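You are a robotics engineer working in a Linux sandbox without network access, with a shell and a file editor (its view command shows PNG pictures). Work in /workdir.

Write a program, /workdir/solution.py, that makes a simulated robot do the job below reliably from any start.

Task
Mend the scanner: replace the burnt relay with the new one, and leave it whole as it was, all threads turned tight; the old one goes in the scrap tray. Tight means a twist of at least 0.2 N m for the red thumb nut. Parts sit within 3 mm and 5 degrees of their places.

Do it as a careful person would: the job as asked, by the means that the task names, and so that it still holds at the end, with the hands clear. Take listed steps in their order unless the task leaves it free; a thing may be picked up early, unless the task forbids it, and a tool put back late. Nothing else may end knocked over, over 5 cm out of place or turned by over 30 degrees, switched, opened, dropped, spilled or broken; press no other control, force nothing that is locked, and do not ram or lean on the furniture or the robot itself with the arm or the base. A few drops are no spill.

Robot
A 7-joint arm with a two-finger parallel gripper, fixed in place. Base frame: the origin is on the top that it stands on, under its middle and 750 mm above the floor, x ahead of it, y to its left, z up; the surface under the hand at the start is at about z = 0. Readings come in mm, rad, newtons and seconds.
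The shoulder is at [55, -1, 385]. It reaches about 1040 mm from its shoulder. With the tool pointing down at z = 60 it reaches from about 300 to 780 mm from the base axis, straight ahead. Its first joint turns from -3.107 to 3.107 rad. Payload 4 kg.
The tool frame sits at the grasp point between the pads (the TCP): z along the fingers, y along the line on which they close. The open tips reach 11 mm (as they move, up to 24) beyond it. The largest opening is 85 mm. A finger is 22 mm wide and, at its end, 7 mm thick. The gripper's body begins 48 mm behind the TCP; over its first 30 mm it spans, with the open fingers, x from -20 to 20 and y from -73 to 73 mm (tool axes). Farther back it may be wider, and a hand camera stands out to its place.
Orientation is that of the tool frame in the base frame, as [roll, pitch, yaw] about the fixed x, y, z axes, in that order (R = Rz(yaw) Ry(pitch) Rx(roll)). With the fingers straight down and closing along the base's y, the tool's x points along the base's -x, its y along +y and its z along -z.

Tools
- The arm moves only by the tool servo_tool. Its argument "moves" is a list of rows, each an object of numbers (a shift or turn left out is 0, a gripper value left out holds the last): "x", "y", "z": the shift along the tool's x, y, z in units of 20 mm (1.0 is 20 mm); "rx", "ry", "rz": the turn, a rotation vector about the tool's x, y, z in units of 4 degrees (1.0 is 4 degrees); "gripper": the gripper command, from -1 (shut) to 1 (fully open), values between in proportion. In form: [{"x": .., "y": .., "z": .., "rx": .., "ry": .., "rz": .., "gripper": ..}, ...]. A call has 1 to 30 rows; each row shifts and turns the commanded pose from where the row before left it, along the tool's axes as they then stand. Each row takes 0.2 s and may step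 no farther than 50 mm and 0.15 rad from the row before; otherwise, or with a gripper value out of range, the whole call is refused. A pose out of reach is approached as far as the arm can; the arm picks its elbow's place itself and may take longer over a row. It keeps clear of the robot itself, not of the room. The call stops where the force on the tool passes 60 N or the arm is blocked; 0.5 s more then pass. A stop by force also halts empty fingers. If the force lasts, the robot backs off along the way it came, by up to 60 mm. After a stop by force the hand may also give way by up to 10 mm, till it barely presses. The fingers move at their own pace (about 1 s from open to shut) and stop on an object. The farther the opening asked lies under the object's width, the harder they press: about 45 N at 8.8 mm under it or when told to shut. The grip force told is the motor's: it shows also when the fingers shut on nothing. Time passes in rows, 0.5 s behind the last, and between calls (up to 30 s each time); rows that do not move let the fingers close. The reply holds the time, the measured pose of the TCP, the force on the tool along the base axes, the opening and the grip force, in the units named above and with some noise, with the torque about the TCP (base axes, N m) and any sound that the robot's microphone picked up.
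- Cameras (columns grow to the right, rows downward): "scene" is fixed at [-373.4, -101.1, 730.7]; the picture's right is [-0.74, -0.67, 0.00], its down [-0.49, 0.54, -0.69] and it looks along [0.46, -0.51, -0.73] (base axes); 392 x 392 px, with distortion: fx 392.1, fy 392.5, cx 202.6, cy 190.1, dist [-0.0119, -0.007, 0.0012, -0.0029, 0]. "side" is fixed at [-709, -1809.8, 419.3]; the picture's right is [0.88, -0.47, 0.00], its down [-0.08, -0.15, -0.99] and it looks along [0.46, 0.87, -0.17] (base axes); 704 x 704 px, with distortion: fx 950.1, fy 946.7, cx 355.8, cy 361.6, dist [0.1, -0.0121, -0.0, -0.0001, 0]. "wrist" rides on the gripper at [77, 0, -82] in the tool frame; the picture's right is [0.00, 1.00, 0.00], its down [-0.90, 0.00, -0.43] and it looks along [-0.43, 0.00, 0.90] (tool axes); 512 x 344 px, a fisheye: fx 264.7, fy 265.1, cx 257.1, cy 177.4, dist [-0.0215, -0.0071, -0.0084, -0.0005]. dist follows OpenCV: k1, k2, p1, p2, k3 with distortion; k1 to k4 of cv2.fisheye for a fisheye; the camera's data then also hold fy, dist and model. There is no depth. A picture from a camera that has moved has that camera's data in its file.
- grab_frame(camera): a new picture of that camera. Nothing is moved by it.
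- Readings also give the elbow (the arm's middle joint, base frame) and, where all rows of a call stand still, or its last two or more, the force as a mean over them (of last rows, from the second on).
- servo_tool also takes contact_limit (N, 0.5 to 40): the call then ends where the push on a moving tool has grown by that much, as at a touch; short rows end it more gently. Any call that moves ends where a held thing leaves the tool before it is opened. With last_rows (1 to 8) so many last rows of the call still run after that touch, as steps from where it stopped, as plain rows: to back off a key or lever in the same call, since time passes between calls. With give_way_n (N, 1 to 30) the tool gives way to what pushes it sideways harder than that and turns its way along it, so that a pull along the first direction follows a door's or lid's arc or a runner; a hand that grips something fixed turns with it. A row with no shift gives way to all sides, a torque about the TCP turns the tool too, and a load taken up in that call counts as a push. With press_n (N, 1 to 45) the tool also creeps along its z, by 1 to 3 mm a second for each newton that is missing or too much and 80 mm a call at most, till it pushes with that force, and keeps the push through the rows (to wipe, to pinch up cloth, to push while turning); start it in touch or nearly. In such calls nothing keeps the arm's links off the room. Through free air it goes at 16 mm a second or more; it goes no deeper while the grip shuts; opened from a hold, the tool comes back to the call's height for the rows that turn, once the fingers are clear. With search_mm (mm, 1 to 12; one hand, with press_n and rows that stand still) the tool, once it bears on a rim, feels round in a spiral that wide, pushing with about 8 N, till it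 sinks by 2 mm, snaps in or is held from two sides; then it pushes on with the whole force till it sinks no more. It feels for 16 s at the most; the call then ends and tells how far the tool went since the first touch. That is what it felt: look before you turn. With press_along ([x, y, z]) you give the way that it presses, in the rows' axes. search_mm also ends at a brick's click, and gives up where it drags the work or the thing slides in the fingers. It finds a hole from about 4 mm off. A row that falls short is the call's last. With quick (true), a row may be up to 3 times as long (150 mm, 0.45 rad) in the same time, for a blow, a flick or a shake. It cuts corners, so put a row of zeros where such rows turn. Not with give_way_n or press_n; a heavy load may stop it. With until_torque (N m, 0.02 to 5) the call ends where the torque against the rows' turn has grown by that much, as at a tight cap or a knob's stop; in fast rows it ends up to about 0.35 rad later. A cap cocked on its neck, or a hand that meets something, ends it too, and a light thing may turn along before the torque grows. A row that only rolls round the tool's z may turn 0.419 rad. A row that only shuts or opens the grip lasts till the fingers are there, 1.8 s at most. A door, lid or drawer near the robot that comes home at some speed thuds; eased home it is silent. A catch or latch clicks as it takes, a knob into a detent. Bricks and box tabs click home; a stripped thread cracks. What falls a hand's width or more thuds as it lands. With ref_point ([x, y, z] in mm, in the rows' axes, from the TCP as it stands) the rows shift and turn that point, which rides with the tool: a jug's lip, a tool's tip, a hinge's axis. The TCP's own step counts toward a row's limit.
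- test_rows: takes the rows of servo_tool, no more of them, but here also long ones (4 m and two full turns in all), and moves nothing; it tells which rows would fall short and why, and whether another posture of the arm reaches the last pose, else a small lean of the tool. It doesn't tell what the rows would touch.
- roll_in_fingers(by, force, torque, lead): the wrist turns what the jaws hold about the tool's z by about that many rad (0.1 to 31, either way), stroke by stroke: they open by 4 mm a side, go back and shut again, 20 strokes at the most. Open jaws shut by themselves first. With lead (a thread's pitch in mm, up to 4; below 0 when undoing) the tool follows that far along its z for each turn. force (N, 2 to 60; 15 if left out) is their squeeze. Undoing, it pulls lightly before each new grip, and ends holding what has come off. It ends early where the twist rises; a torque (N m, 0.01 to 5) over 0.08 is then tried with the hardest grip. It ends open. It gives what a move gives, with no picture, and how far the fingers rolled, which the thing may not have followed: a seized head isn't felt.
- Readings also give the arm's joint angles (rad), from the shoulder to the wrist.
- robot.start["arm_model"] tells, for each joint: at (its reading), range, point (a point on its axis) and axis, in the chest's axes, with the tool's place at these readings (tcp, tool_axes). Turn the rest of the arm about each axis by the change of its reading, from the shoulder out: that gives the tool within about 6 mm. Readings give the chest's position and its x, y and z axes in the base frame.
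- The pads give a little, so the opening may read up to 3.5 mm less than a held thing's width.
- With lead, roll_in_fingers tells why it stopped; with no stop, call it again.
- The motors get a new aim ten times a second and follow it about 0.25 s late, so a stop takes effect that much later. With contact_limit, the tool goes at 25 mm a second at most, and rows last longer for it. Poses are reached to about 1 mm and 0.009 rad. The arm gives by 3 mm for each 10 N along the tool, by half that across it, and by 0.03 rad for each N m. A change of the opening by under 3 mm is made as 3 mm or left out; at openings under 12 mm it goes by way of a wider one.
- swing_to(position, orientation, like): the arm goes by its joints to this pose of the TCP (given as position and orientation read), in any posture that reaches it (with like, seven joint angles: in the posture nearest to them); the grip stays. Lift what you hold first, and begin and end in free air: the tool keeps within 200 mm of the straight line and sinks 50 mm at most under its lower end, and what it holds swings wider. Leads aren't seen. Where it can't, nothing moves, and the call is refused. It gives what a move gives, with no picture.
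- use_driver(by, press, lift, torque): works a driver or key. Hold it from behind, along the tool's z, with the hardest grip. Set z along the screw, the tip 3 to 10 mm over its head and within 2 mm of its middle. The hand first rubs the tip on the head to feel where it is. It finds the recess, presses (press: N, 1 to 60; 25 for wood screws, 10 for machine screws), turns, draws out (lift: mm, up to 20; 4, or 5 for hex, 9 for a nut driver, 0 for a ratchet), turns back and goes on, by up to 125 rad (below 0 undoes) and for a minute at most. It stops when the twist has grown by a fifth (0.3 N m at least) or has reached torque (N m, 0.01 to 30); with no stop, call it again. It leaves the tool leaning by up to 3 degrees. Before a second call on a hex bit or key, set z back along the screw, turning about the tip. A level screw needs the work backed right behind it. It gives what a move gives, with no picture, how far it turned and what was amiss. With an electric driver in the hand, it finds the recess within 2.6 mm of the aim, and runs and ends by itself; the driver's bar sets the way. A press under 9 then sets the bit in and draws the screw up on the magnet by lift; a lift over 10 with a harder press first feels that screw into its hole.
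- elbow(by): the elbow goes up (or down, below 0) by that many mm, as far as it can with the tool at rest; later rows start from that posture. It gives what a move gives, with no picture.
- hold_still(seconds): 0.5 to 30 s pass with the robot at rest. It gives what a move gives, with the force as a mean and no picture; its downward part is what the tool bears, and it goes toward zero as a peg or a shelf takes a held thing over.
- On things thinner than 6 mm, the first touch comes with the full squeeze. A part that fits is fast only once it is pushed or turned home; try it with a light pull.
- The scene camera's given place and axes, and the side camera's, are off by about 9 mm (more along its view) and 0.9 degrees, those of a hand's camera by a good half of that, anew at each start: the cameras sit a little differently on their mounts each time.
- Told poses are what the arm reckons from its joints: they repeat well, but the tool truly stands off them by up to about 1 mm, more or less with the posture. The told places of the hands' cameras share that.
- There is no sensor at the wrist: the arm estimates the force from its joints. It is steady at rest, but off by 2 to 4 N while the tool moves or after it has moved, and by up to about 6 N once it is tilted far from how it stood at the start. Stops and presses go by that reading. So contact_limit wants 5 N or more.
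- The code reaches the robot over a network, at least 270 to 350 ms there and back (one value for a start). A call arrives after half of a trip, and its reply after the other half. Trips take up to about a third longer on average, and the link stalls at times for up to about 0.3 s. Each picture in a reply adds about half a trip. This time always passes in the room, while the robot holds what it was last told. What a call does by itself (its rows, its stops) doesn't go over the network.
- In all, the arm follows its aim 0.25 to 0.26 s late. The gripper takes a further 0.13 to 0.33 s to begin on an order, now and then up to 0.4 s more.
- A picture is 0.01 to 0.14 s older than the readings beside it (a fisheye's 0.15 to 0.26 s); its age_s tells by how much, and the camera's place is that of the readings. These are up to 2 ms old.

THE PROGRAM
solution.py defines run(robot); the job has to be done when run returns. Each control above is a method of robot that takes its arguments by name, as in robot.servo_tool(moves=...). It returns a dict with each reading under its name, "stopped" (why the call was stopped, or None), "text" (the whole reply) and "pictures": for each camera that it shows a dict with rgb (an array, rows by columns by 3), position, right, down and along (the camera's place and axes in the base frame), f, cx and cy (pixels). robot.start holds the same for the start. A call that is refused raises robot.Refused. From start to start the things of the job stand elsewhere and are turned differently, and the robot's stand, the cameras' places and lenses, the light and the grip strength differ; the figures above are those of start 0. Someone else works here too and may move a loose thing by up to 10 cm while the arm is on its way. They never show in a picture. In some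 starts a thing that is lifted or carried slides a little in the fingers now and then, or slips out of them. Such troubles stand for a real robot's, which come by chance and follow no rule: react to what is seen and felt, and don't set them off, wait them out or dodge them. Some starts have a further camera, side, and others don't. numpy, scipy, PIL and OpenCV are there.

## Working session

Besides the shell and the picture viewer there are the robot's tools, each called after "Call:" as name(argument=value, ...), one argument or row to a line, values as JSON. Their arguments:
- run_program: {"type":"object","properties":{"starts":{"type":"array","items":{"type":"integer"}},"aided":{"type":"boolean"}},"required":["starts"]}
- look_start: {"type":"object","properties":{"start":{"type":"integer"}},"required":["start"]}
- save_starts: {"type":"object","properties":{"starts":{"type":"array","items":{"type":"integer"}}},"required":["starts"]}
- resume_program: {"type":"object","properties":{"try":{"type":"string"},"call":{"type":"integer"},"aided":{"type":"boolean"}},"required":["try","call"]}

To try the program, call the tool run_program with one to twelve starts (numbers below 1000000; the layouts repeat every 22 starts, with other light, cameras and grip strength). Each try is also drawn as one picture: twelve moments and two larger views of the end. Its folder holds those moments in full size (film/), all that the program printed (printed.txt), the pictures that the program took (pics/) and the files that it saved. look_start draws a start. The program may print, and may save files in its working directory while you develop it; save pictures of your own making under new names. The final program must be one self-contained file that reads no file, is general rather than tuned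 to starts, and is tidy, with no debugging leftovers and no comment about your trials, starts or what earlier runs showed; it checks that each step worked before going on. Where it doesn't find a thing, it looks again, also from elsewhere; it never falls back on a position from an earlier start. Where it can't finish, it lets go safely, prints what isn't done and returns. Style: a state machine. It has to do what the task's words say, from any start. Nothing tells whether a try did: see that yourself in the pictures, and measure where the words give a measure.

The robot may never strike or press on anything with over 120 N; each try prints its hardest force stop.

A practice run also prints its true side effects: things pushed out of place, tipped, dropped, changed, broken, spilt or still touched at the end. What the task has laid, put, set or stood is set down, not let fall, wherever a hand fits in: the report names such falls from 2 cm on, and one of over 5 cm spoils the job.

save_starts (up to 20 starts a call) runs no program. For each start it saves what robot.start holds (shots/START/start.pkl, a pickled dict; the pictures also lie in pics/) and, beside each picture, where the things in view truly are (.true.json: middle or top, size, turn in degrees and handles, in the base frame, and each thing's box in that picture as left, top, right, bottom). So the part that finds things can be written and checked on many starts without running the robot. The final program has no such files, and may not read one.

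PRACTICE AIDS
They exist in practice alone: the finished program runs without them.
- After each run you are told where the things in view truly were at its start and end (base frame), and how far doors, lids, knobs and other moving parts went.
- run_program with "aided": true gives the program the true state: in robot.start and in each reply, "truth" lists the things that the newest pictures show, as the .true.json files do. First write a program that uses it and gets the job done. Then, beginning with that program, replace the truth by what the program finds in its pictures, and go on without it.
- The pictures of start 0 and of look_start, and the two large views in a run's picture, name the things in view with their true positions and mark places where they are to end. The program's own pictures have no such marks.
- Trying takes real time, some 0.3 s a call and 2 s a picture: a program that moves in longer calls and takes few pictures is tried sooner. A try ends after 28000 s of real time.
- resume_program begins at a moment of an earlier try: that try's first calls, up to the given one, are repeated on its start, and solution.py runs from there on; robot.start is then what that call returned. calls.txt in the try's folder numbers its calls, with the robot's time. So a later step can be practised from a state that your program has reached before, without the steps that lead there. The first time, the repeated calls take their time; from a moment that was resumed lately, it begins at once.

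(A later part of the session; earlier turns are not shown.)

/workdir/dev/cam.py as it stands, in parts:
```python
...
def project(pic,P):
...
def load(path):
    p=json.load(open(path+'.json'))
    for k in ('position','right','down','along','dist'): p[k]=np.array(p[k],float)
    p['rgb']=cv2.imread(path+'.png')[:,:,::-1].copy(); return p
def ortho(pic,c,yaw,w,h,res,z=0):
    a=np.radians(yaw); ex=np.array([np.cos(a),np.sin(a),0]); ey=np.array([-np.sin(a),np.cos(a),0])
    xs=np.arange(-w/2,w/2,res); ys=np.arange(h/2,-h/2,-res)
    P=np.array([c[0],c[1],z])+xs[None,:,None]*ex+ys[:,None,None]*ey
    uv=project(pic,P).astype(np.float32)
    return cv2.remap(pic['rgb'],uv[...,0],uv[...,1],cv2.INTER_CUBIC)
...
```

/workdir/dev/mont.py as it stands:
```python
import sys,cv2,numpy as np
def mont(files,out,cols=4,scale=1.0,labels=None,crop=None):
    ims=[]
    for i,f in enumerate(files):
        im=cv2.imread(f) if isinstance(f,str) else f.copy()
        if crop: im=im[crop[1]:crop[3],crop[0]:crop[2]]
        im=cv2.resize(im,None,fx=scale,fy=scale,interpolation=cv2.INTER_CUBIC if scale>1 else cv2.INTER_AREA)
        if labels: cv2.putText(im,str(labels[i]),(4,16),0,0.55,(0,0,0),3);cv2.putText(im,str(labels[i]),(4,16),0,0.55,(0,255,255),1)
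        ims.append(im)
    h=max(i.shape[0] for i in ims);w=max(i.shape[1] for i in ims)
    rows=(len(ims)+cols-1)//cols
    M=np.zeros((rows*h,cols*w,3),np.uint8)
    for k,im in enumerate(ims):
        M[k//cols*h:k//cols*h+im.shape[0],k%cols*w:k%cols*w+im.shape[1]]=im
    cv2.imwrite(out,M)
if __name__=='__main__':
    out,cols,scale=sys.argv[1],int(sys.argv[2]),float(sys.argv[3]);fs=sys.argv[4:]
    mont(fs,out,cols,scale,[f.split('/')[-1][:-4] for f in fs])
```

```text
start 15: the program ran to its end; ended at 42 s after 24 calls; force stops 0; side effects: none; picture: runs/013_start15/film.png
truly, at the start (base frame, mm): relay scanner middle [260.0, 297.0, 54.0], turned 132.0 degrees; orange hold-down bar middle [260.0, 297.0, 63.0], turned 132.0 degrees; driver board middle [260.0, 297.0, 81.0], turned 132.0 degrees; shield plate middle [260.0, 297.0, 101.0], turned 132.0 degrees; blue relay middle [296.0, 257.0, 39.0], turned 132.0 degrees; blue relay middle [272.0, 284.0, 39.0], turned 132.0 degrees; new relay middle [321.0, 632.0, 8.0], turned 56.0 degrees; blue relay middle [224.0, 337.0, 39.0], turned 132.0 degrees; red thumb nut middle [319.0, 232.0, 103.0], turned 132.0 degrees; red thumb nut middle [201.0, 363.0, 103.0], turned 132.0 degrees; burnt relay middle [248.0, 311.0, 39.0], turned 132.0 degrees; scrap tray top [203.0, 510.0, 4.0], turned -163.0 degrees; scrap tray middle [203.0, 510.0, 15.0], turned -163.0 degrees; scanner leaflet middle [13.0, 482.0, 133.0], turned 91.0 degrees
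truly, at the end (base frame, mm): relay scanner middle [260.0, 297.0, 54.0], turned 132.0 degrees; orange hold-down bar middle [260.0, 297.0, 63.0], turned 132.0 degrees; driver board middle [260.0, 297.0, 81.0], turned 132.0 degrees; shield plate middle [260.0, 297.0, 101.0], turned 132.0 degrees; blue relay middle [296.0, 257.0, 39.0], turned 132.0 degrees; blue relay middle [272.0, 284.0, 39.0], turned 132.0 degrees; new relay middle [321.0, 632.0, 8.0], turned 56.0 degrees; blue relay middle [224.0, 337.0, 39.0], turned 132.0 degrees; red thumb nut middle [319.0, 232.0, 103.0], turned 132.0 degrees; red thumb nut middle [201.0, 363.0, 103.0], turned 132.0 degrees; burnt relay middle [248.0, 311.0, 39.0], turned 132.0 degrees; scrap tray top [203.0, 510.0, 4.0], turned -163.0 degrees; scrap tray middle [203.0, 510.0, 15.0], turned -163.0 degrees; scanner leaflet middle [13.0, 482.0, 133.0], turned 91.0 degrees; relay holder middle [191.0, 714.0, 8.0], turned 77.0 degrees; black patch lead middle [245.0, 884.0, 3.0]
go 1.2 [351.6 396.9 335.6] e [-1.   0.   0.6] [ 1. -0. -0.] F [1.5, -2.0, -0.7] T [0.17, 0.19, 0.0] op 85.0 0.1
go 5.8 [243.8 273.8 334.8] e [-0.5  0.1 -0.2] [-1. -1.  2.] F [1.4, 0.5, -0.8] T [0.06, 0.1, -0.02] op 85.0 0.1
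pic wrist A
go 8.5 [372.8 464.8 334.8] e [ 0.   0.3 -0.2] [-2.  1.  3.] F [1.1, -0.3, -1.3] T [0.0, 0.06, 0.01] op 85.0 0.1
pic wrist B
go 11.2 [259.2 296.1 179.9] e [-0.8 -0.9 -0.1] [ 0. -3. -2.] F [2.2, 0.2, -0.9] T [-0.05, 0.32, 0.01] op 85.0 0.0
pic wrist cal-90
go 15.1 [259.5 296.9 180.2] e [-0.5 -0.1  0.2] [5. 2. 5.] F [0.7, -1.4, -0.1] T [0.19, 0.03, -0.07] op 85.0 0.0
pic wrist cal0
go 19.0 [259.4 296.8 180.3] e [-0.6 -0.2  0.3] [4. 1. 2.] F [0.6, -0.2, -0.2] T [0.03, 0.12, -0.07] op 85.0 0.0
pic wrist cal90
go 20.5 [259.4 296.9 180.2] e [-0.6 -0.1  0.2] [ 4.  1. -1.] F [1.8, -1.2, 0.8] T [0.14, 0.3, -0.1] op 85.0 0.1
pic wrist cal180
go 26.6 [259.4 297.5 201.1] e [-0.6  0.5  1.1] [ 5.  4. -2.] F [2.5, -0.1, -0.3] T [0.03, 0.27, 0.01] op 85.0 0.0
go 29.3 [320.2 632.3 201. ] e [-0.8  0.3  1. ] [-3.  5. -2.] F [0.3, -0.9, -0.1] T [0.15, -0.08, -0.04] op 85.0 0.1
go 30.9 [320.  631.4 110.9] e [-1.  -0.6  0.9] [ 0.  5. -1.] F [0.4, -0.9, -2.3] T [0.08, -0.03, -0.03] op 85.0 0.0
pic wrist new relay
go 35.1 [319.8 631.7 110.9] e [-1.2 -0.3  0.9] [ 1. -1.  2.] F [2.1, -1.7, 0.0] T [0.2, 0.18, 0.02] op 85.0 0.1
pic wrist new relay
go 37.0 [320.  631.7 200.8] e [-1.  -0.3  0.8] [ 1. -1.  0.] F [1.8, -0.2, -0.8] T [0.02, 0.24, -0.04] op 85.0 0.0
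go 39.0 [202.1 509.8 201.2] e [-0.9 -0.2  1.2] [ 3. -1. -0.] F [2.1, -0.8, -0.8] T [0.04, 0.3, 0.06] op 85.0 0.0
go 40.3 [202.3 510.7 151. ] e [-0.7  0.7  1. ] [0. 2. 4.] F [0.4, -0.3, 0.7] T [0.04, 0.04, 0.05] op 85.0 0.1
pic wrist scrap tray
go 42.0 [201.7 509.7 200.7] e [-1.3 -0.3  0.7] [2. 1. 4.] F [1.2, -0.8, -0.2] T [0.16, 0.16, -0.01] op 85.0 0.0

start 16: the program ran to its end; ended at 45 s after 24 calls; force stops 0; side effects: none; picture: runs/013_start16/film.png
truly, at the start (base frame, mm): relay scanner middle [152.0, 362.0, 54.0], turned 93.0 degrees; orange hold-down bar middle [152.0, 362.0, 63.0], turned 93.0 degrees; driver board middle [152.0, 362.0, 81.0], turned 93.0 degrees; shield plate middle [152.0, 362.0, 101.0], turned 93.0 degrees; blue relay middle [155.0, 308.0, 39.0], turned 93.0 degrees; blue relay middle [153.0, 344.0, 39.0], turned 93.0 degrees; new relay middle [164.0, 701.0, 10.0], turned -70.0 degrees; blue relay middle [149.0, 416.0, 39.0], turned 93.0 degrees; red thumb nut middle [157.0, 274.0, 103.0], turned 93.0 degrees; red thumb nut middle [148.0, 450.0, 103.0], turned 93.0 degrees; burnt relay middle [151.0, 380.0, 39.0], turned 93.0 degrees; scrap tray top [81.0, 575.0, 4.0], turned -104.0 degrees
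truly, at the end (base frame, mm): relay scanner middle [152.0, 362.0, 54.0], turned 93.0 degrees; orange hold-down bar middle [152.0, 362.0, 63.0], turned 93.0 degrees; driver board middle [152.0, 362.0, 81.0], turned 93.0 degrees; shield plate middle [152.0, 362.0, 101.0], turned 93.0 degrees; blue relay middle [155.0, 308.0, 39.0], turned 93.0 degrees; blue relay middle [153.0, 344.0, 39.0], turned 93.0 degrees; new relay middle [164.0, 701.0, 10.0], turned -70.0 degrees; blue relay middle [149.0, 416.0, 39.0], turned 93.0 degrees; red thumb nut middle [157.0, 274.0, 103.0], turned 93.0 degrees; red thumb nut middle [148.0, 450.0, 103.0], turned 93.0 degrees; burnt relay middle [151.0, 380.0, 39.0], turned 93.0 degrees; scrap tray top [81.0, 575.0, 4.0], turned -104.0 degrees; scrap tray middle [81.0, 575.0, 15.0], turned -104.0 degrees; scanner leaflet middle [-134.0, 485.0, 133.0], turned 90.0 degrees; relay holder middle [175.0, 746.0, 8.0], turned 83.0 degrees; yellow patch lead middle [108.0, 934.0, 3.0]
go 0.9 [304.8 292.5 396.5] e [0. 0. 0.] [0. 0. 0.] F [0.0, 0.0, 0.0] T [0.0, 0.0, 0.0] op 85.3 0.1
go 5.3 [140.9 319.7 334.7] e [-0.4 -0.1 -0.3] [-3.  2.  3.] F [-0.4, -1.8, -0.6] T [0.29, 0.09, 0.15] op 85.3 0.0
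pic wrist A
go 8.0 [198.2 543.1 334.6] e [ 0.3  0.4 -0.4] [-4.  3.  1.] F [0.6, 1.0, 0.6] T [-0.14, 0.05, 0.31] op 85.3 0.1
pic wrist B
go 11.8 [151.5 361.5 179.3] e [-0.5 -0.5 -0.7] [3. 2. 2.] F [-0.3, 0.3, -0.2] T [0.17, 0.07, 0.01] op 85.3 0.1
pic wrist cal-90
go 15.8 [151.6 361.8 180.2] e [-0.4 -0.2  0.2] [ 1. -4. -0.] F [-0.7, -0.7, 0.4] T [0.19, -0.02, 0.21] op 85.3 0.1
pic wrist cal0
go 19.7 [152.2 361.6 180.4] e [ 0.2 -0.4  0.4] [ 4. -2.  2.] F [-0.2, -1.0, 0.6] T [0.16, -0.05, 0.07] op 85.3 0.0
pic wrist cal90
go 22.8 [152.  361.1 179.4] e [ 0.  -0.9 -0.6] [0. 1. 2.] F [-0.8, -0.3, -0.2] T [0.05, -0.04, 0.11] op 85.3 0.0
pic wrist cal180
go 28.8 [151.9 361.8 200.6] e [-0.1 -0.2  0.6] [ 3.  3. -1.] F [-1.4, -0.4, 0.8] T [0.09, -0.12, 0.14] op 85.3 0.1
go 31.6 [160.9 682.  200.3] e [-0.4 -0.5  0.3] [-5. -3.  4.] F [-0.4, -0.7, 0.3] T [0.0, -0.07, -0.01] op 85.3 0.2
go 33.0 [161.5 683.2 112.2] e [0.2 0.7 2.2] [-0. -3.  4.] F [-0.2, 0.7, 1.0] T [-0.07, -0.01, -0.01] op 85.3 0.0
pic wrist new relay
go 37.2 [160.9 682.6 111. ] e [-0.4  0.1  1. ] [ 4. -1.  4.] F [-0.6, -0.3, -0.2] T [-0.19, -0.1, 0.05] op 85.3 0.0
pic wrist new relay
go 39.4 [161.2 682.5 201.5] e [-0.1 -0.   1.5] [ 2. -2.  1.] F [-0.4, -0.2, 0.0] T [-0.22, -0.05, 0.19] op 85.3 0.0
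go 41.5 [ 80.9 574.8 201.2] e [-0.1 -0.2  1.2] [ 5. -2. -2.] F [-0.7, -0.7, -1.0] T [0.06, -0.06, 0.27] op 85.3 0.0
go 42.8 [ 80.5 575.  151.1] e [-0.5  0.   1.1] [ 3. -2.  4.] F [0.9, -0.3, 0.5] T [0.1, 0.16, 0.19] op 85.3 0.1
pic wrist scrap tray
go 44.5 [ 80.7 575.2 201.1] e [-0.3  0.2  1.1] [ 5. -1.  2.] F [-0.7, 1.7, -0.3] T [-0.2, 0.03, 0.11] op 85.3 0.0

start 21: the program ran to its end; ended at 50 s after 24 calls; force stops 0; side effects: none; picture: runs/013_start21/film.png
truly, at the start (base frame, mm): relay scanner middle [451.0, 57.0, 54.0], turned 21.0 degrees; orange hold-down bar middle [451.0, 57.0, 63.0], turned 21.0 degrees; driver board middle [451.0, 57.0, 81.0], turned 21.0 degrees; shield plate middle [451.0, 57.0, 101.0], turned 21.0 degrees; blue relay middle [400.0, 38.0, 39.0], turned 21.0 degrees; blue relay middle [434.0, 51.0, 39.0], turned 21.0 degrees; new relay middle [699.0, -5.0, 14.0], turned -47.0 degrees; blue relay middle [501.0, 76.0, 39.0], turned 21.0 degrees; red thumb nut middle [368.0, 25.0, 103.0], turned 21.0 degrees; red thumb nut middle [533.0, 89.0, 103.0], turned 21.0 degrees; burnt relay middle [467.0, 63.0, 39.0], turned 21.0 degrees; scrap tray top [702.0, 156.0, 4.0], turned 69.0 degrees; relay holder middle [669.0, 12.0, 8.0], turned 25.0 degrees
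truly, at the end (base frame, mm): relay scanner middle [451.0, 57.0, 54.0], turned 21.0 degrees; orange hold-down bar middle [451.0, 57.0, 63.0], turned 21.0 degrees; driver board middle [451.0, 57.0, 81.0], turned 21.0 degrees; shield plate middle [451.0, 57.0, 101.0], turned 21.0 degrees; blue relay middle [400.0, 38.0, 39.0], turned 21.0 degrees; blue relay middle [434.0, 51.0, 39.0], turned 21.0 degrees; new relay middle [699.0, -5.0, 14.0], turned -47.0 degrees; blue relay middle [501.0, 76.0, 39.0], turned 21.0 degrees; red thumb nut middle [368.0, 25.0, 103.0], turned 21.0 degrees; red thumb nut middle [533.0, 89.0, 103.0], turned 21.0 degrees; burnt relay middle [467.0, 63.0, 39.0], turned 21.0 degrees; scrap tray top [702.0, 156.0, 4.0], turned 69.0 degrees; scrap tray middle [702.0, 156.0, 15.0], turned 69.0 degrees; relay holder middle [669.0, 12.0, 8.0], turned 25.0 degrees; yellow patch lead middle [884.0, 143.0, 3.0]; orange patch lead middle [884.0, 229.0, 3.0]
go 0.9 [ 504.7 -201.4  337.7] e [ 0.  -0.2  0. ] [0. 0. 0.] F [0.0, 0.0, 0.1] T [-0.01, -0.01, 0.0] op 85.2 0.1
go 7.4 [386.8  47.8 334.6] e [ 0.3  0.2 -0.4] [-5.  0. -1.] F [0.6, -0.1, -0.1] T [0.11, -0.11, -0.05] op 85.2 0.1
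pic wrist A
go 10.8 [614.   79.6 335.6] e [-0.1 -1.2  0.6] [-3. -1. -3.] F [1.4, -0.5, 2.0] T [0.05, 0.02, -0.01] op 85.2 0.1
pic wrist B
go 15.5 [450.9  57.1 180.1] e [-0.1  0.1  0.1] [ 1. -1. -2.] F [0.8, -1.1, 1.0] T [0.22, 0.02, -0.07] op 85.2 0.1
pic wrist cal-90
go 19.6 [450.9  57.4 179.9] e [-0.1  0.4 -0.1] [-1. -0.  0.] F [1.5, -1.8, 0.7] T [0.31, 0.14, -0.07] op 85.2 0.1
pic wrist cal0
go 23.6 [451.4  56.7 180.3] e [ 0.4 -0.3  0.3] [ 1. -1. -4.] F [1.5, 0.6, 1.1] T [-0.08, 0.01, 0.01] op 85.2 0.0
pic wrist cal90
go 26.8 [451.5  56.9 179.8] e [ 0.5 -0.1 -0.2] [ 3. -2. -6.] F [1.6, -1.2, -0.1] T [0.15, 0.15, -0.25] op 85.2 0.0
pic wrist cal180
go 32.8 [450.6  57.  200.8] e [-0.4  0.   0.8] [ 6.  1. -7.] F [0.2, -0.6, 1.1] T [0.2, -0.12, -0.09] op 85.2 0.3
go 35.3 [698.6  -6.2 201. ] e [-0.4 -1.2  1. ] [-3. -0. -5.] F [1.4, 0.1, -0.8] T [-0.04, 0.03, -0.12] op 85.2 0.0
go 36.8 [699.7  -5.9 110.3] e [ 0.7 -0.9  0.3] [-3. -2. -2.] F [1.3, -0.8, 1.3] T [0.17, 0.08, 0.0] op 85.2 0.0
pic wrist new relay
go 41.1 [698.9  -6.  110. ] e [-0.1 -1.   0. ] [-1.  2. -1.] F [1.1, -0.6, 1.3] T [0.04, 0.09, -0.12] op 85.2 0.0
pic wrist new relay
go 43.1 [698.8  -6.3 200.5] e [-0.2 -1.3  0.5] [-1.  2. -3.] F [1.1, -2.1, -0.4] T [0.3, 0.13, 0.05] op 85.2 0.1
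go 45.7 [702.3 153.9 201. ] e [ 0.3 -2.1  1. ] [ 3.  3. -0.] F [0.2, -0.8, -0.1] T [0.29, -0.02, 0.09] op 85.2 0.1
go 47.0 [703.1 154.  151.2] e [ 1.1 -2.   1.2] [ 3.  3. -0.] F [-0.2, 0.0, 2.2] T [0.06, -0.07, 0.02] op 85.2 0.1
pic wrist scrap tray
go 49.5 [703.3 154.6 201.3] e [ 1.3 -1.4  1.3] [ 3.  3. -0.] F [1.8, -1.7, 1.0] T [0.35, 0.15, -0.02] op 85.2 0.1
```

```bash
cd /workdir; ls runs/013_start0/pics runs/013_start0; python3 - <<'E'
import sys,glob; sys.path.insert(0,'dev')
from mont import mont
S=[0,1,3,4,5,6,8,9,11,15,16,21]
fs={s:sorted(glob.glob(f'runs/013_start{s}/pics/*wrist.png')) for s in S}
print([len(f) for f in fs.values()])
mont([fs[s][k] for s in S for k in (1,2)],'/tmp/a.png',4,0.8,[s for s in S for k in (0,1)])
mont([fs[s][k] for s in S for k in (7,8)],'/tmp/b.png',6,1.3,[s for s in S for k in (0,1)],crop=(156,20,356,220))
E
```

```text
runs/013_start0:
calls.txt
film
film.png
pics
printed.txt
seen.json
solution.py

runs/013_start0/pics:
000_scene.json
000_scene.png
000_side.json
000_side.png
000_wrist.json
000_wrist.png
003_wrist.json
003_wrist.png
006_wrist.json
006_wrist.png
009_wrist.json
009_wrist.png
011_wrist.json
011_wrist.png
014_wrist.json
014_wrist.png
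017_wrist.json
017_wrist.png
022_wrist.json
022_wrist.png
025_wrist.json
025_wrist.png
030_wrist.json
030_wrist.png
[10, 10, 10, 10, 10, 10, 10, 10, 10, 10, 10, 10]
```

View /tmp/a.png

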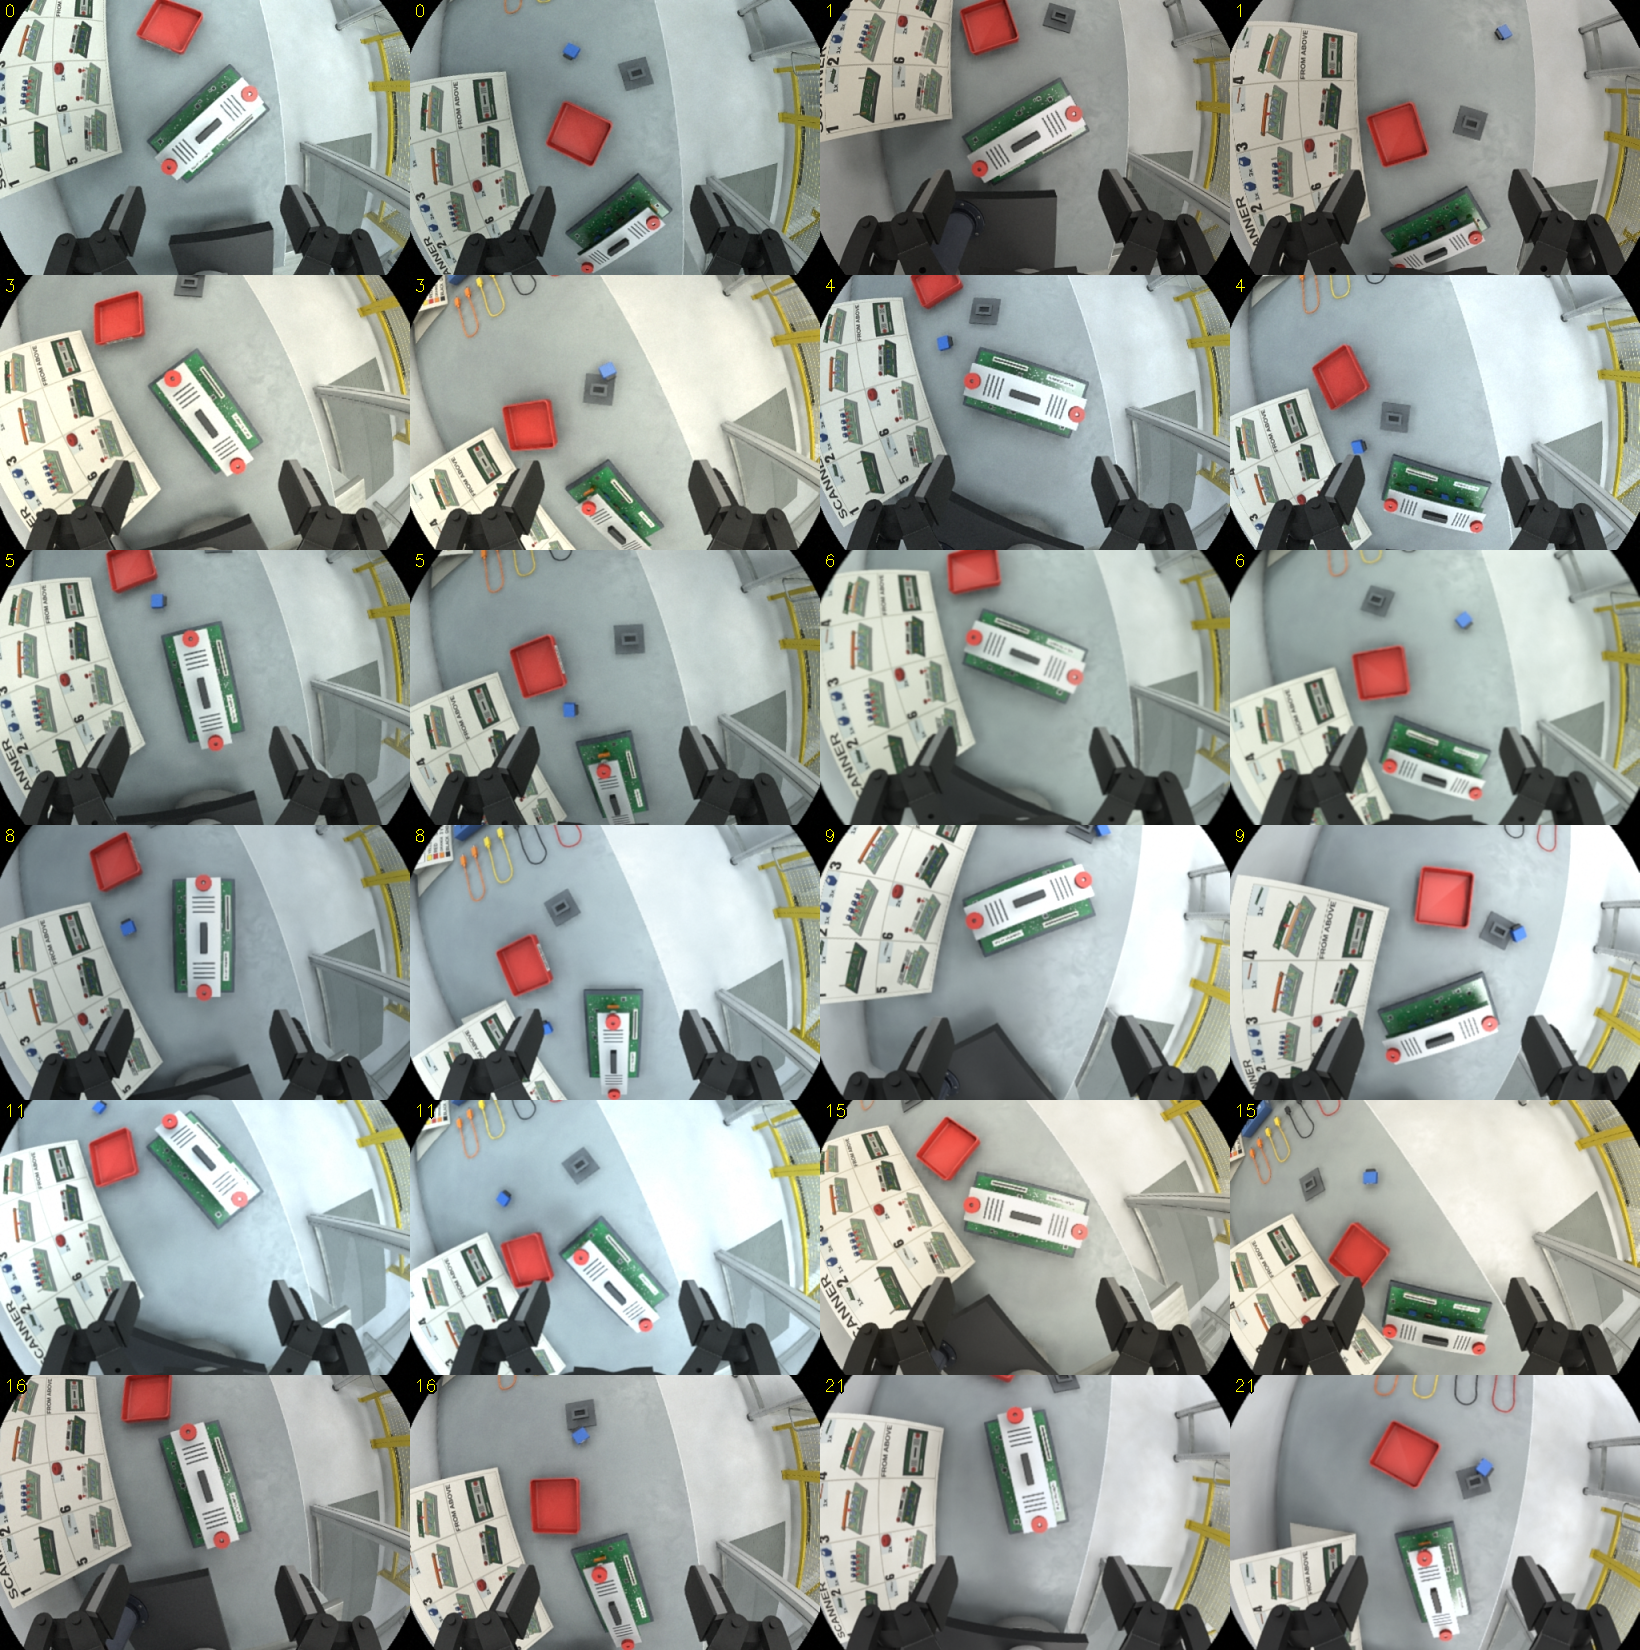

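View /tmp/b.png

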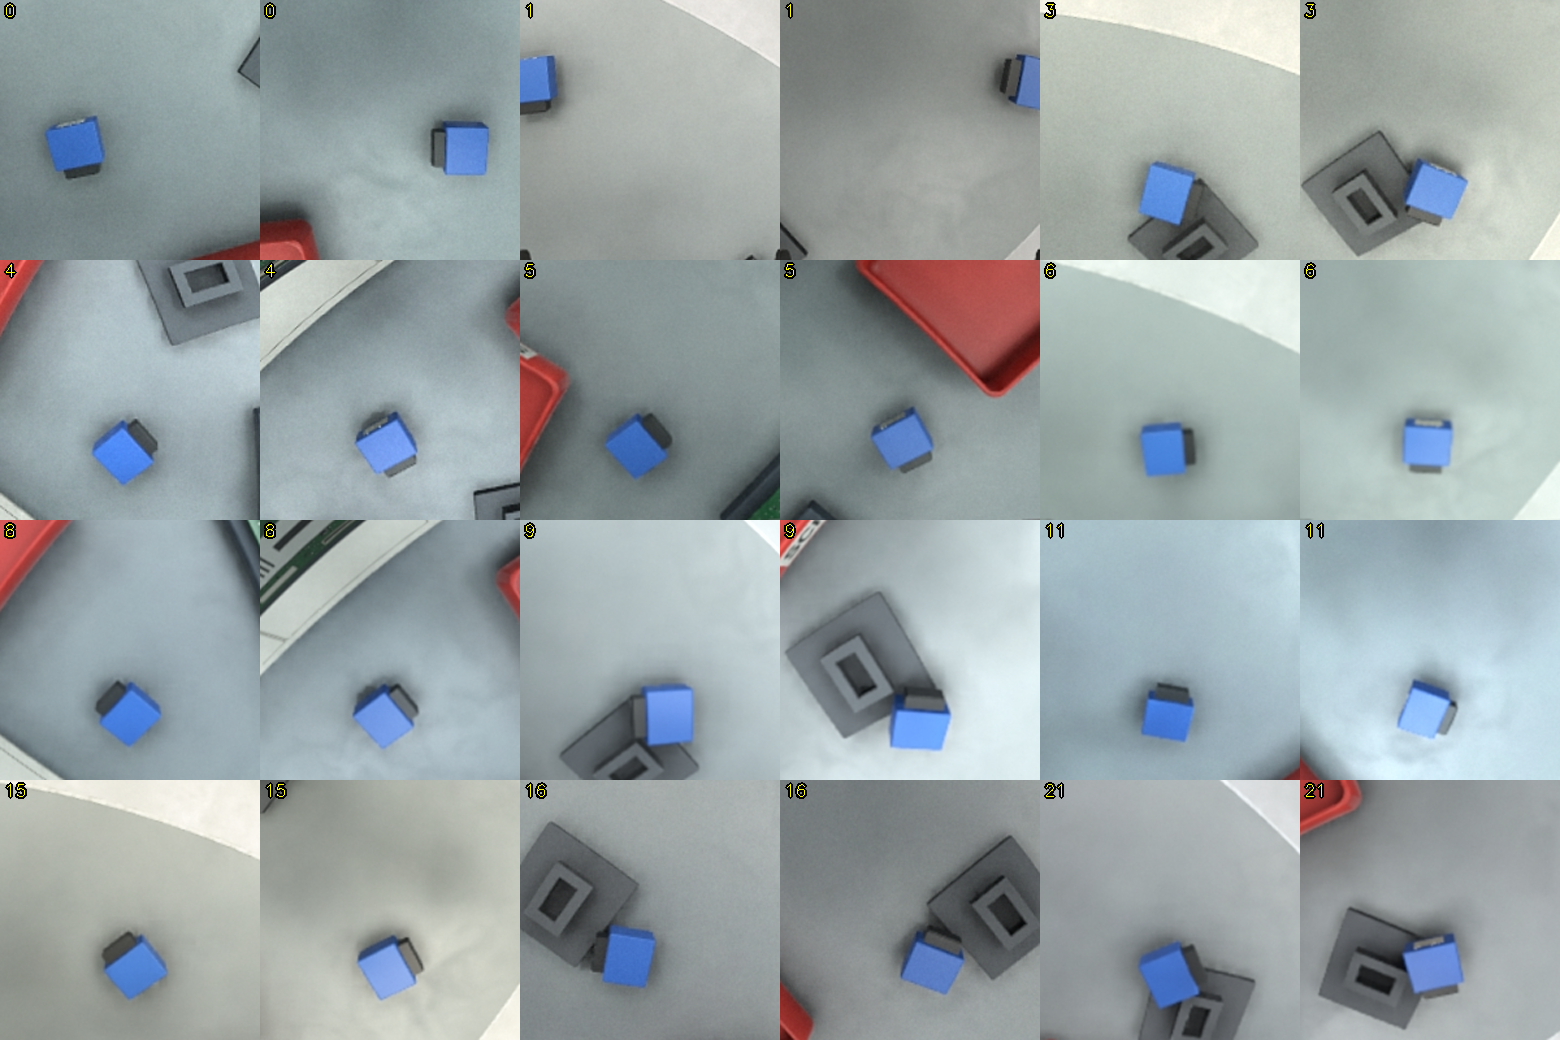

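```bash
cd /workdir; python3 - <<'E'
import sys,glob; sys.path.insert(0,'dev')
from mont import mont
from cam import *
ims=[]
for s in (1,9,15,16,0,4):
    fs=sorted(glob.glob(f'runs/013_start{s}/pics/*wrist.png'))
    p=load(fs[1][:-4])
    im=ortho(p,(60,0),0,800,800,1.6,z=100)[:,:,::-1].copy()
    im=(255*(im/255.)**0.6).astype(np.uint8)
    for k in range(-400,401,100):
        c=int((k+400-60)/1.6) ; cv2.line(im,(c,0),(c,500),(0,255,255) if k==0 else (0,160,160),1)
        c=int((400-k)/1.6); cv2.line(im,(0,c),(500,c),(0,255,255) if k==0 else (0,160,160),1)
    ims.append(im)
mont(ims,'/tmp/a.png',3,1.0,[1,9,15,16,0,4])
E
```

```text
(no output)
```

View /tmp/a.png

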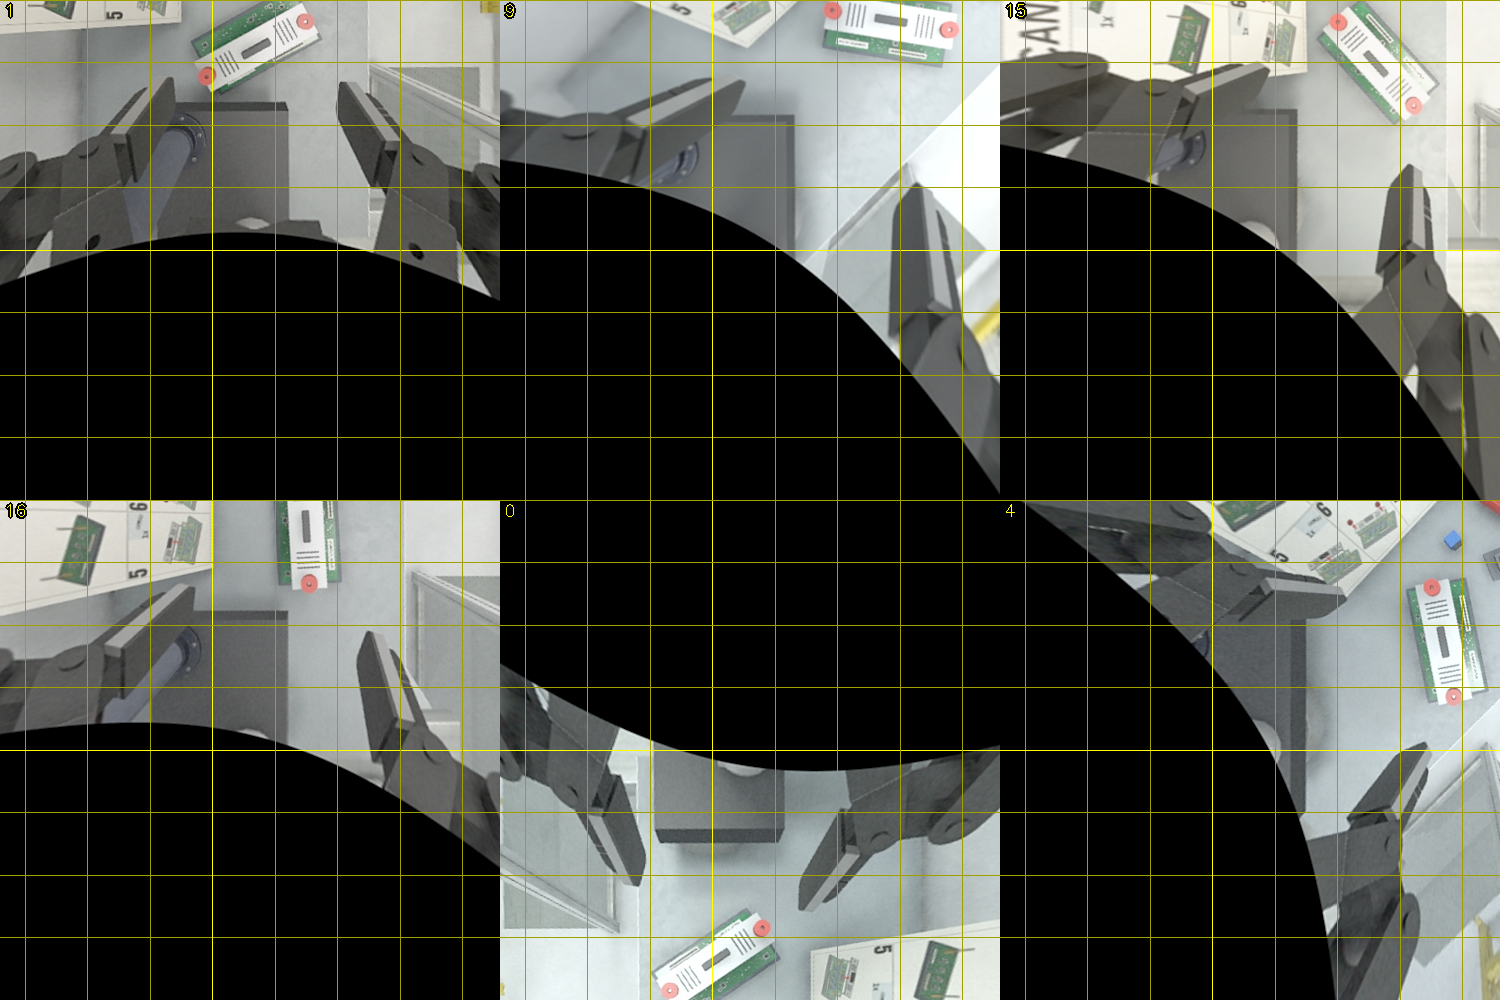

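View /workdir/runs/013_start1/film.png

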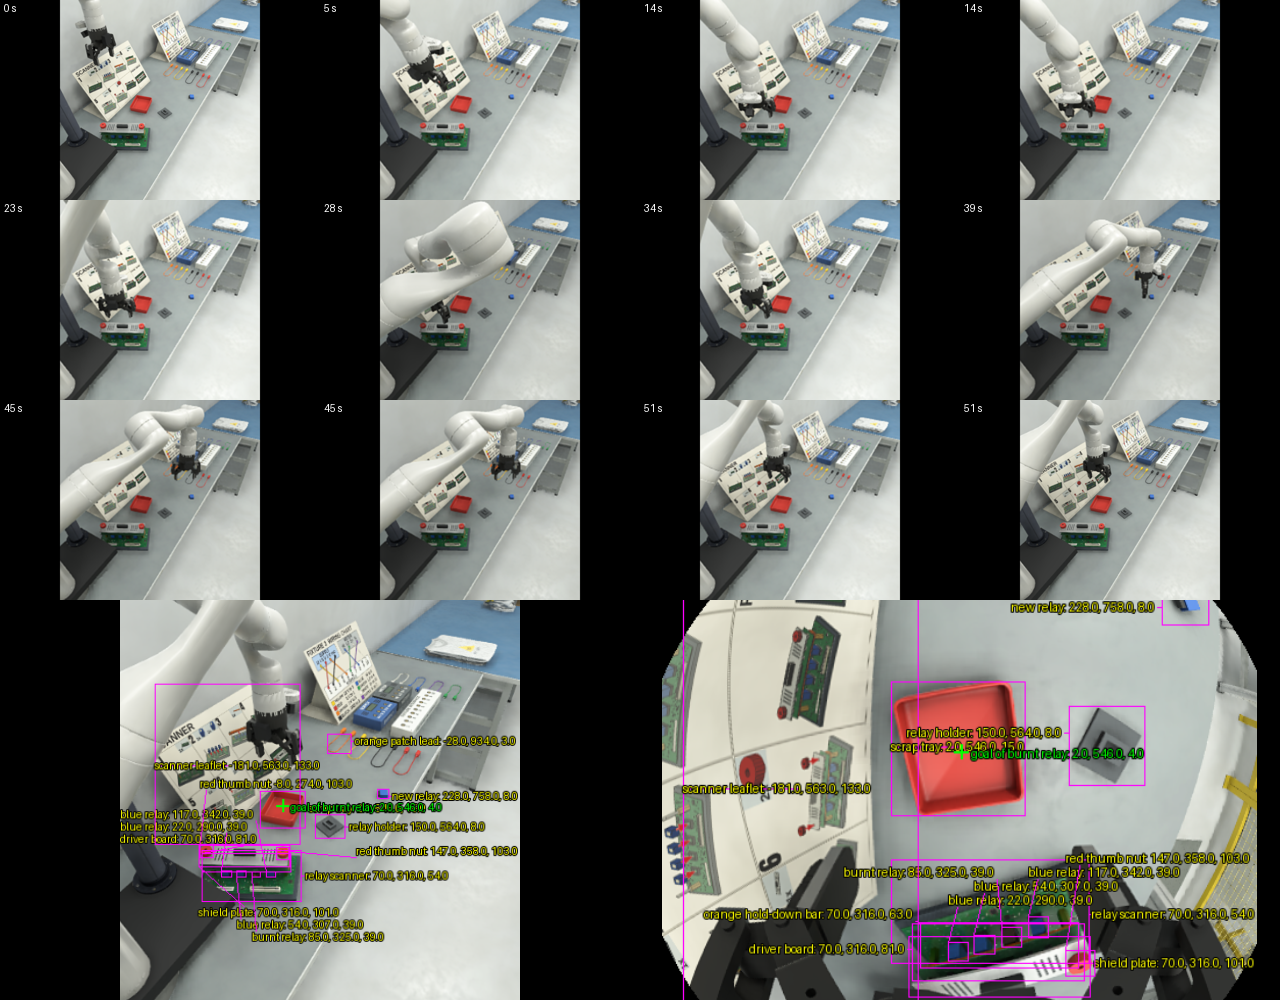

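```bash
cd /workdir; python3 - <<'E'
import sys,glob,pickle; sys.path.insert(0,'dev')
from mont import mont
from cam import *
from scipy.spatial.transform import Rotation as Rot
res=[]
for s in range(40):
    d=pickle.load(open(f'shots/{s}/start.pkl','rb')); R=Rot.from_euler('xyz',d['orientation']).as_matrix(); p=np.array(d['position'])
    for c in ('scene','side'):
        if c not in d['pictures']: continue
        pic=load(f'shots/{s}/pics/000_{c}')
        v=p-R[:,2]*120-pic['position']; dist=np.linalg.norm(v); v/=dist
        uv=project(pic,np.array([p,p-R[:,2]*330])); H=pic['rgb'].shape[0]
        if (uv>0).all() and (uv<H).all() or (project(pic,p-R[:,2]*200)>0).all() and c=='scene': res.append((abs(v@R[:,1]),abs(v@R[:,0]),s,c,dist/pic['f'],p,R,pic))
ims=[];lab=[]
for key,ax in ((0,0),(1,1)):
  for r in sorted(res,key=lambda r:-r[key])[:4]:
    _,_,s,c,mm,p,R,pic=r
    xs=np.arange(-150,150,0.8); zs=np.arange(-400,40,0.8)
    P=p+xs[None,:,None]*R[:,ax]+zs[:,None,None]*R[:,2]
    uv=project(pic,P).astype(np.float32); im=cv2.remap(pic['rgb'],uv[...,0],uv[...,1],cv2.INTER_CUBIC)[:,:,::-1].copy()
    im=(255*(im/255.)**0.7).astype(np.uint8)
    for k in range(-150,151,50): cv2.line(im,(int((k+150)/.8),0),(int((k+150)/.8),600),(0,200,200),1)
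    for k in range(-400,41,50): cv2.line(im,(0,int((k+400)/.8)),(500,int((k+400)/.8)),(0,200,200),1)
    ims.append(im); lab.append(f'{s}{c} {r[key]:.2f}')
mont(ims,'/tmp/a.png',4,1.0,lab)
d=pickle.load(open('shots/0/start.pkl','rb')); print(d['arm_model']); print([k for k in d])
E
```

```text
{'at': [-1.29259, 0.42132, 0.09111, 1.57795, -0.04067, 1.14441, -1.74987], 'range': [[-3.05433, 3.05433], [-2.19911, 2.19911], [-3.05433, 3.05433], [0.03491, 2.53073], [-3.05433, 3.05433], [-2.04204, 2.04204], [-3.05433, 3.05433]], 'point': [[60.0, 0.0, -128.3], [54.8, -1.5, 0.0], [72.3, -86.0, 192.0], [102.2, -167.5, 383.8], [142.1, -353.0, 297.3], [159.3, -447.9, 253.4], [159.5, -447.8, 86.0]], 'axis': [[0.0, 0.0, 1.0], [0.9615, 0.2746, 0.0], [-0.1123, 0.3933, -0.9125], [0.9804, 0.1936, -0.0372], [-0.1612, 0.896, 0.4138], [0.9842, 0.1772, -0.0002], [0.0002, -0.0002, 1.0]], 'slides': [False, False, False, False, False, False, False], 'tcp': [159.4, -447.8, -56.1], 'tool_axes': [[-1.0, 0.001, 0.0002], [0.001, 1.0, 0.0002], [-0.0002, 0.0002, -1.0]]}
['stopped', 'text', 'time', 'position', 'orientation', 'wrist_force', 'torque', 'opening', 'grip_force', 'joint angles', 'elbow', 'chest position', 'chest axes', 'pictures', 'arm_model']
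```

View /tmp/a.png

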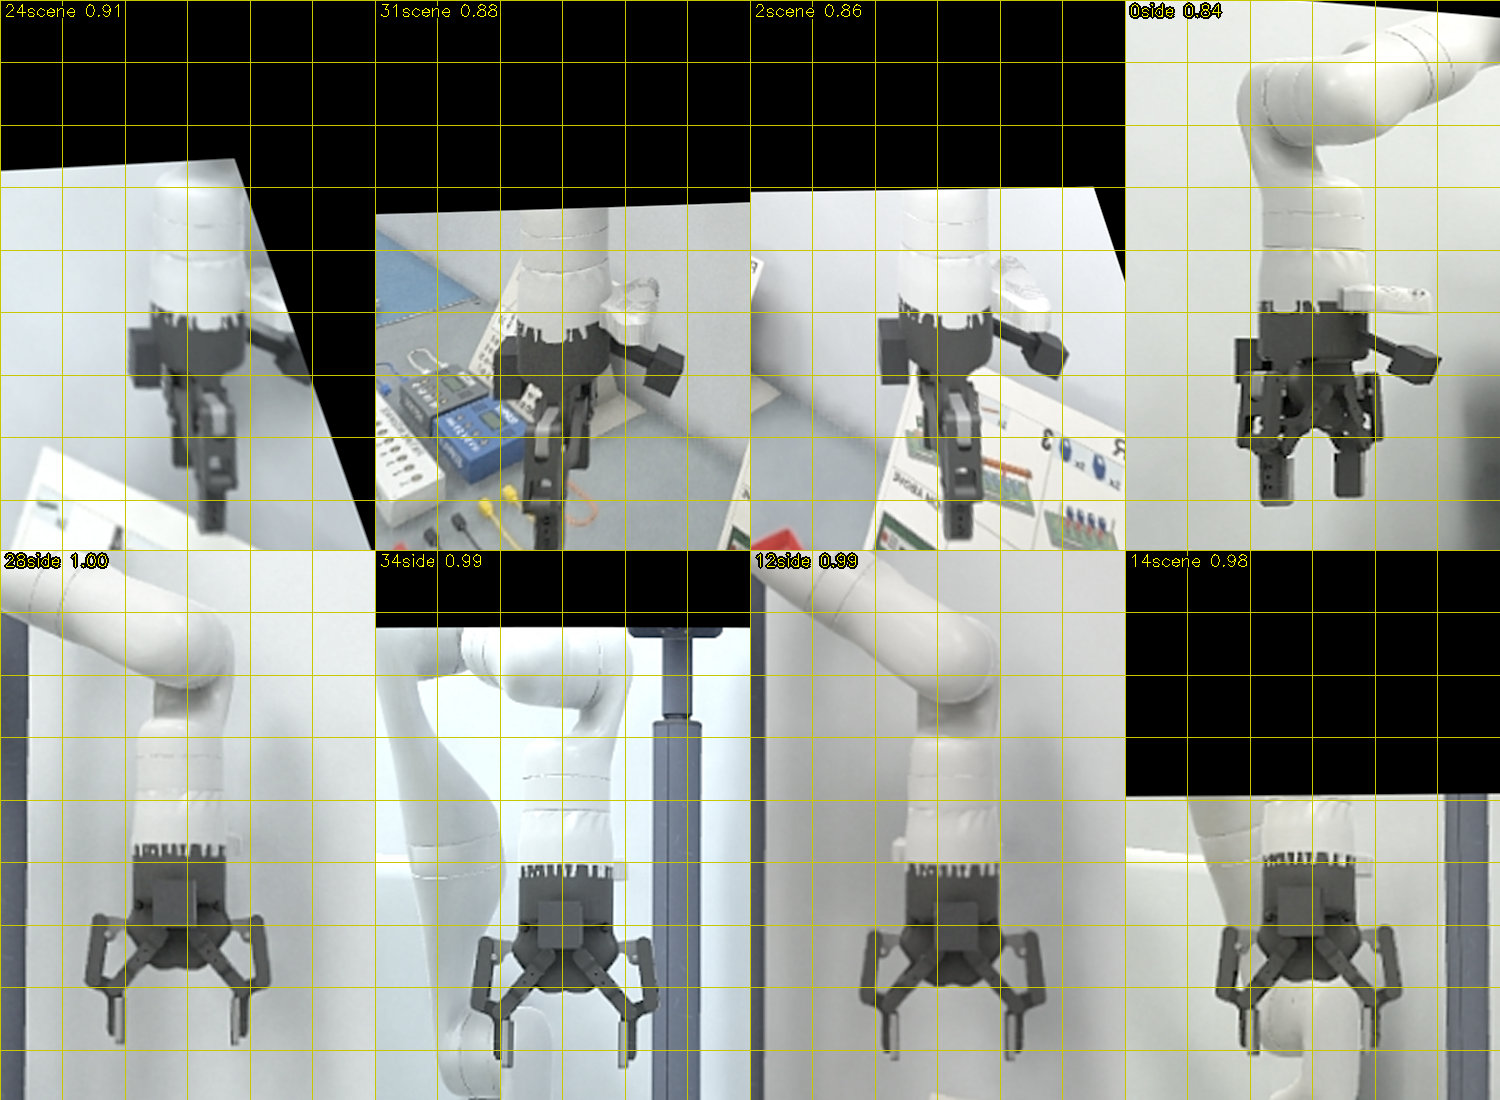

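```bash
cd /workdir; cat > /tmp/p.py <<'E'
import sys,glob,pickle; sys.path.insert(0,'dev')
from mont import mont
from cam import *
import os
x0,x1,y0,y1,z0,z1=-90,122,-118,205,62,102; px,py,pr=-50,155,30
def draw(pic,k=2):
    im=cv2.resize((255*(pic['rgb'][:,:,::-1]/255.)**0.6).astype(np.uint8),None,fx=k,fy=k,interpolation=cv2.INTER_CUBIC)
    def line(a,b,col=(0,255,0)):
        uv=(project(pic,np.linspace(a,b,30))+.5)*k-.5
        for u in uv:
            if u[0]>0: cv2.circle(im,(int(round(u[0])),int(round(u[1]))),1,col,-1)
    for z in (z0,z1):
        c=[(x0,y0,z),(x1,y0,z),(x1,y1,z),(x0,y1,z)]
        for i in range(4): line(c[i],c[i-1])
    v=np.array([px,py])-pic['position'][:2]; v/=np.linalg.norm(v)
    for sg in (-1,1): line((px-sg*v[1]*pr,py+sg*v[0]*pr,z1),(px-sg*v[1]*pr,py+sg*v[0]*pr,700),(0,0,255))
    u=(project(pic,np.array([0,80,150.]))*k).astype(int); im=cv2.copyMakeBorder(im,300,300,300,300,0); u=np.clip(u,0,None)
    return im[u[1]+90:u[1]+510,u[0]+90:u[0]+510]
L=[(3,'scene'),(4,'scene'),(10,'scene'),(1,'scene'),(6,'scene'),(11,'scene')]+[(s,'side') for s in (0,12,28,34,1,15,16,23,37,38) if os.path.exists(f'shots/{s}/pics/000_side.png')][:6]
mont([draw(load(f'shots/{s}/pics/000_{c}')) for s,c in L],'/tmp/a.png',4,1,L)
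E
python3 /tmp/p.py
```

```text
(no output)
```

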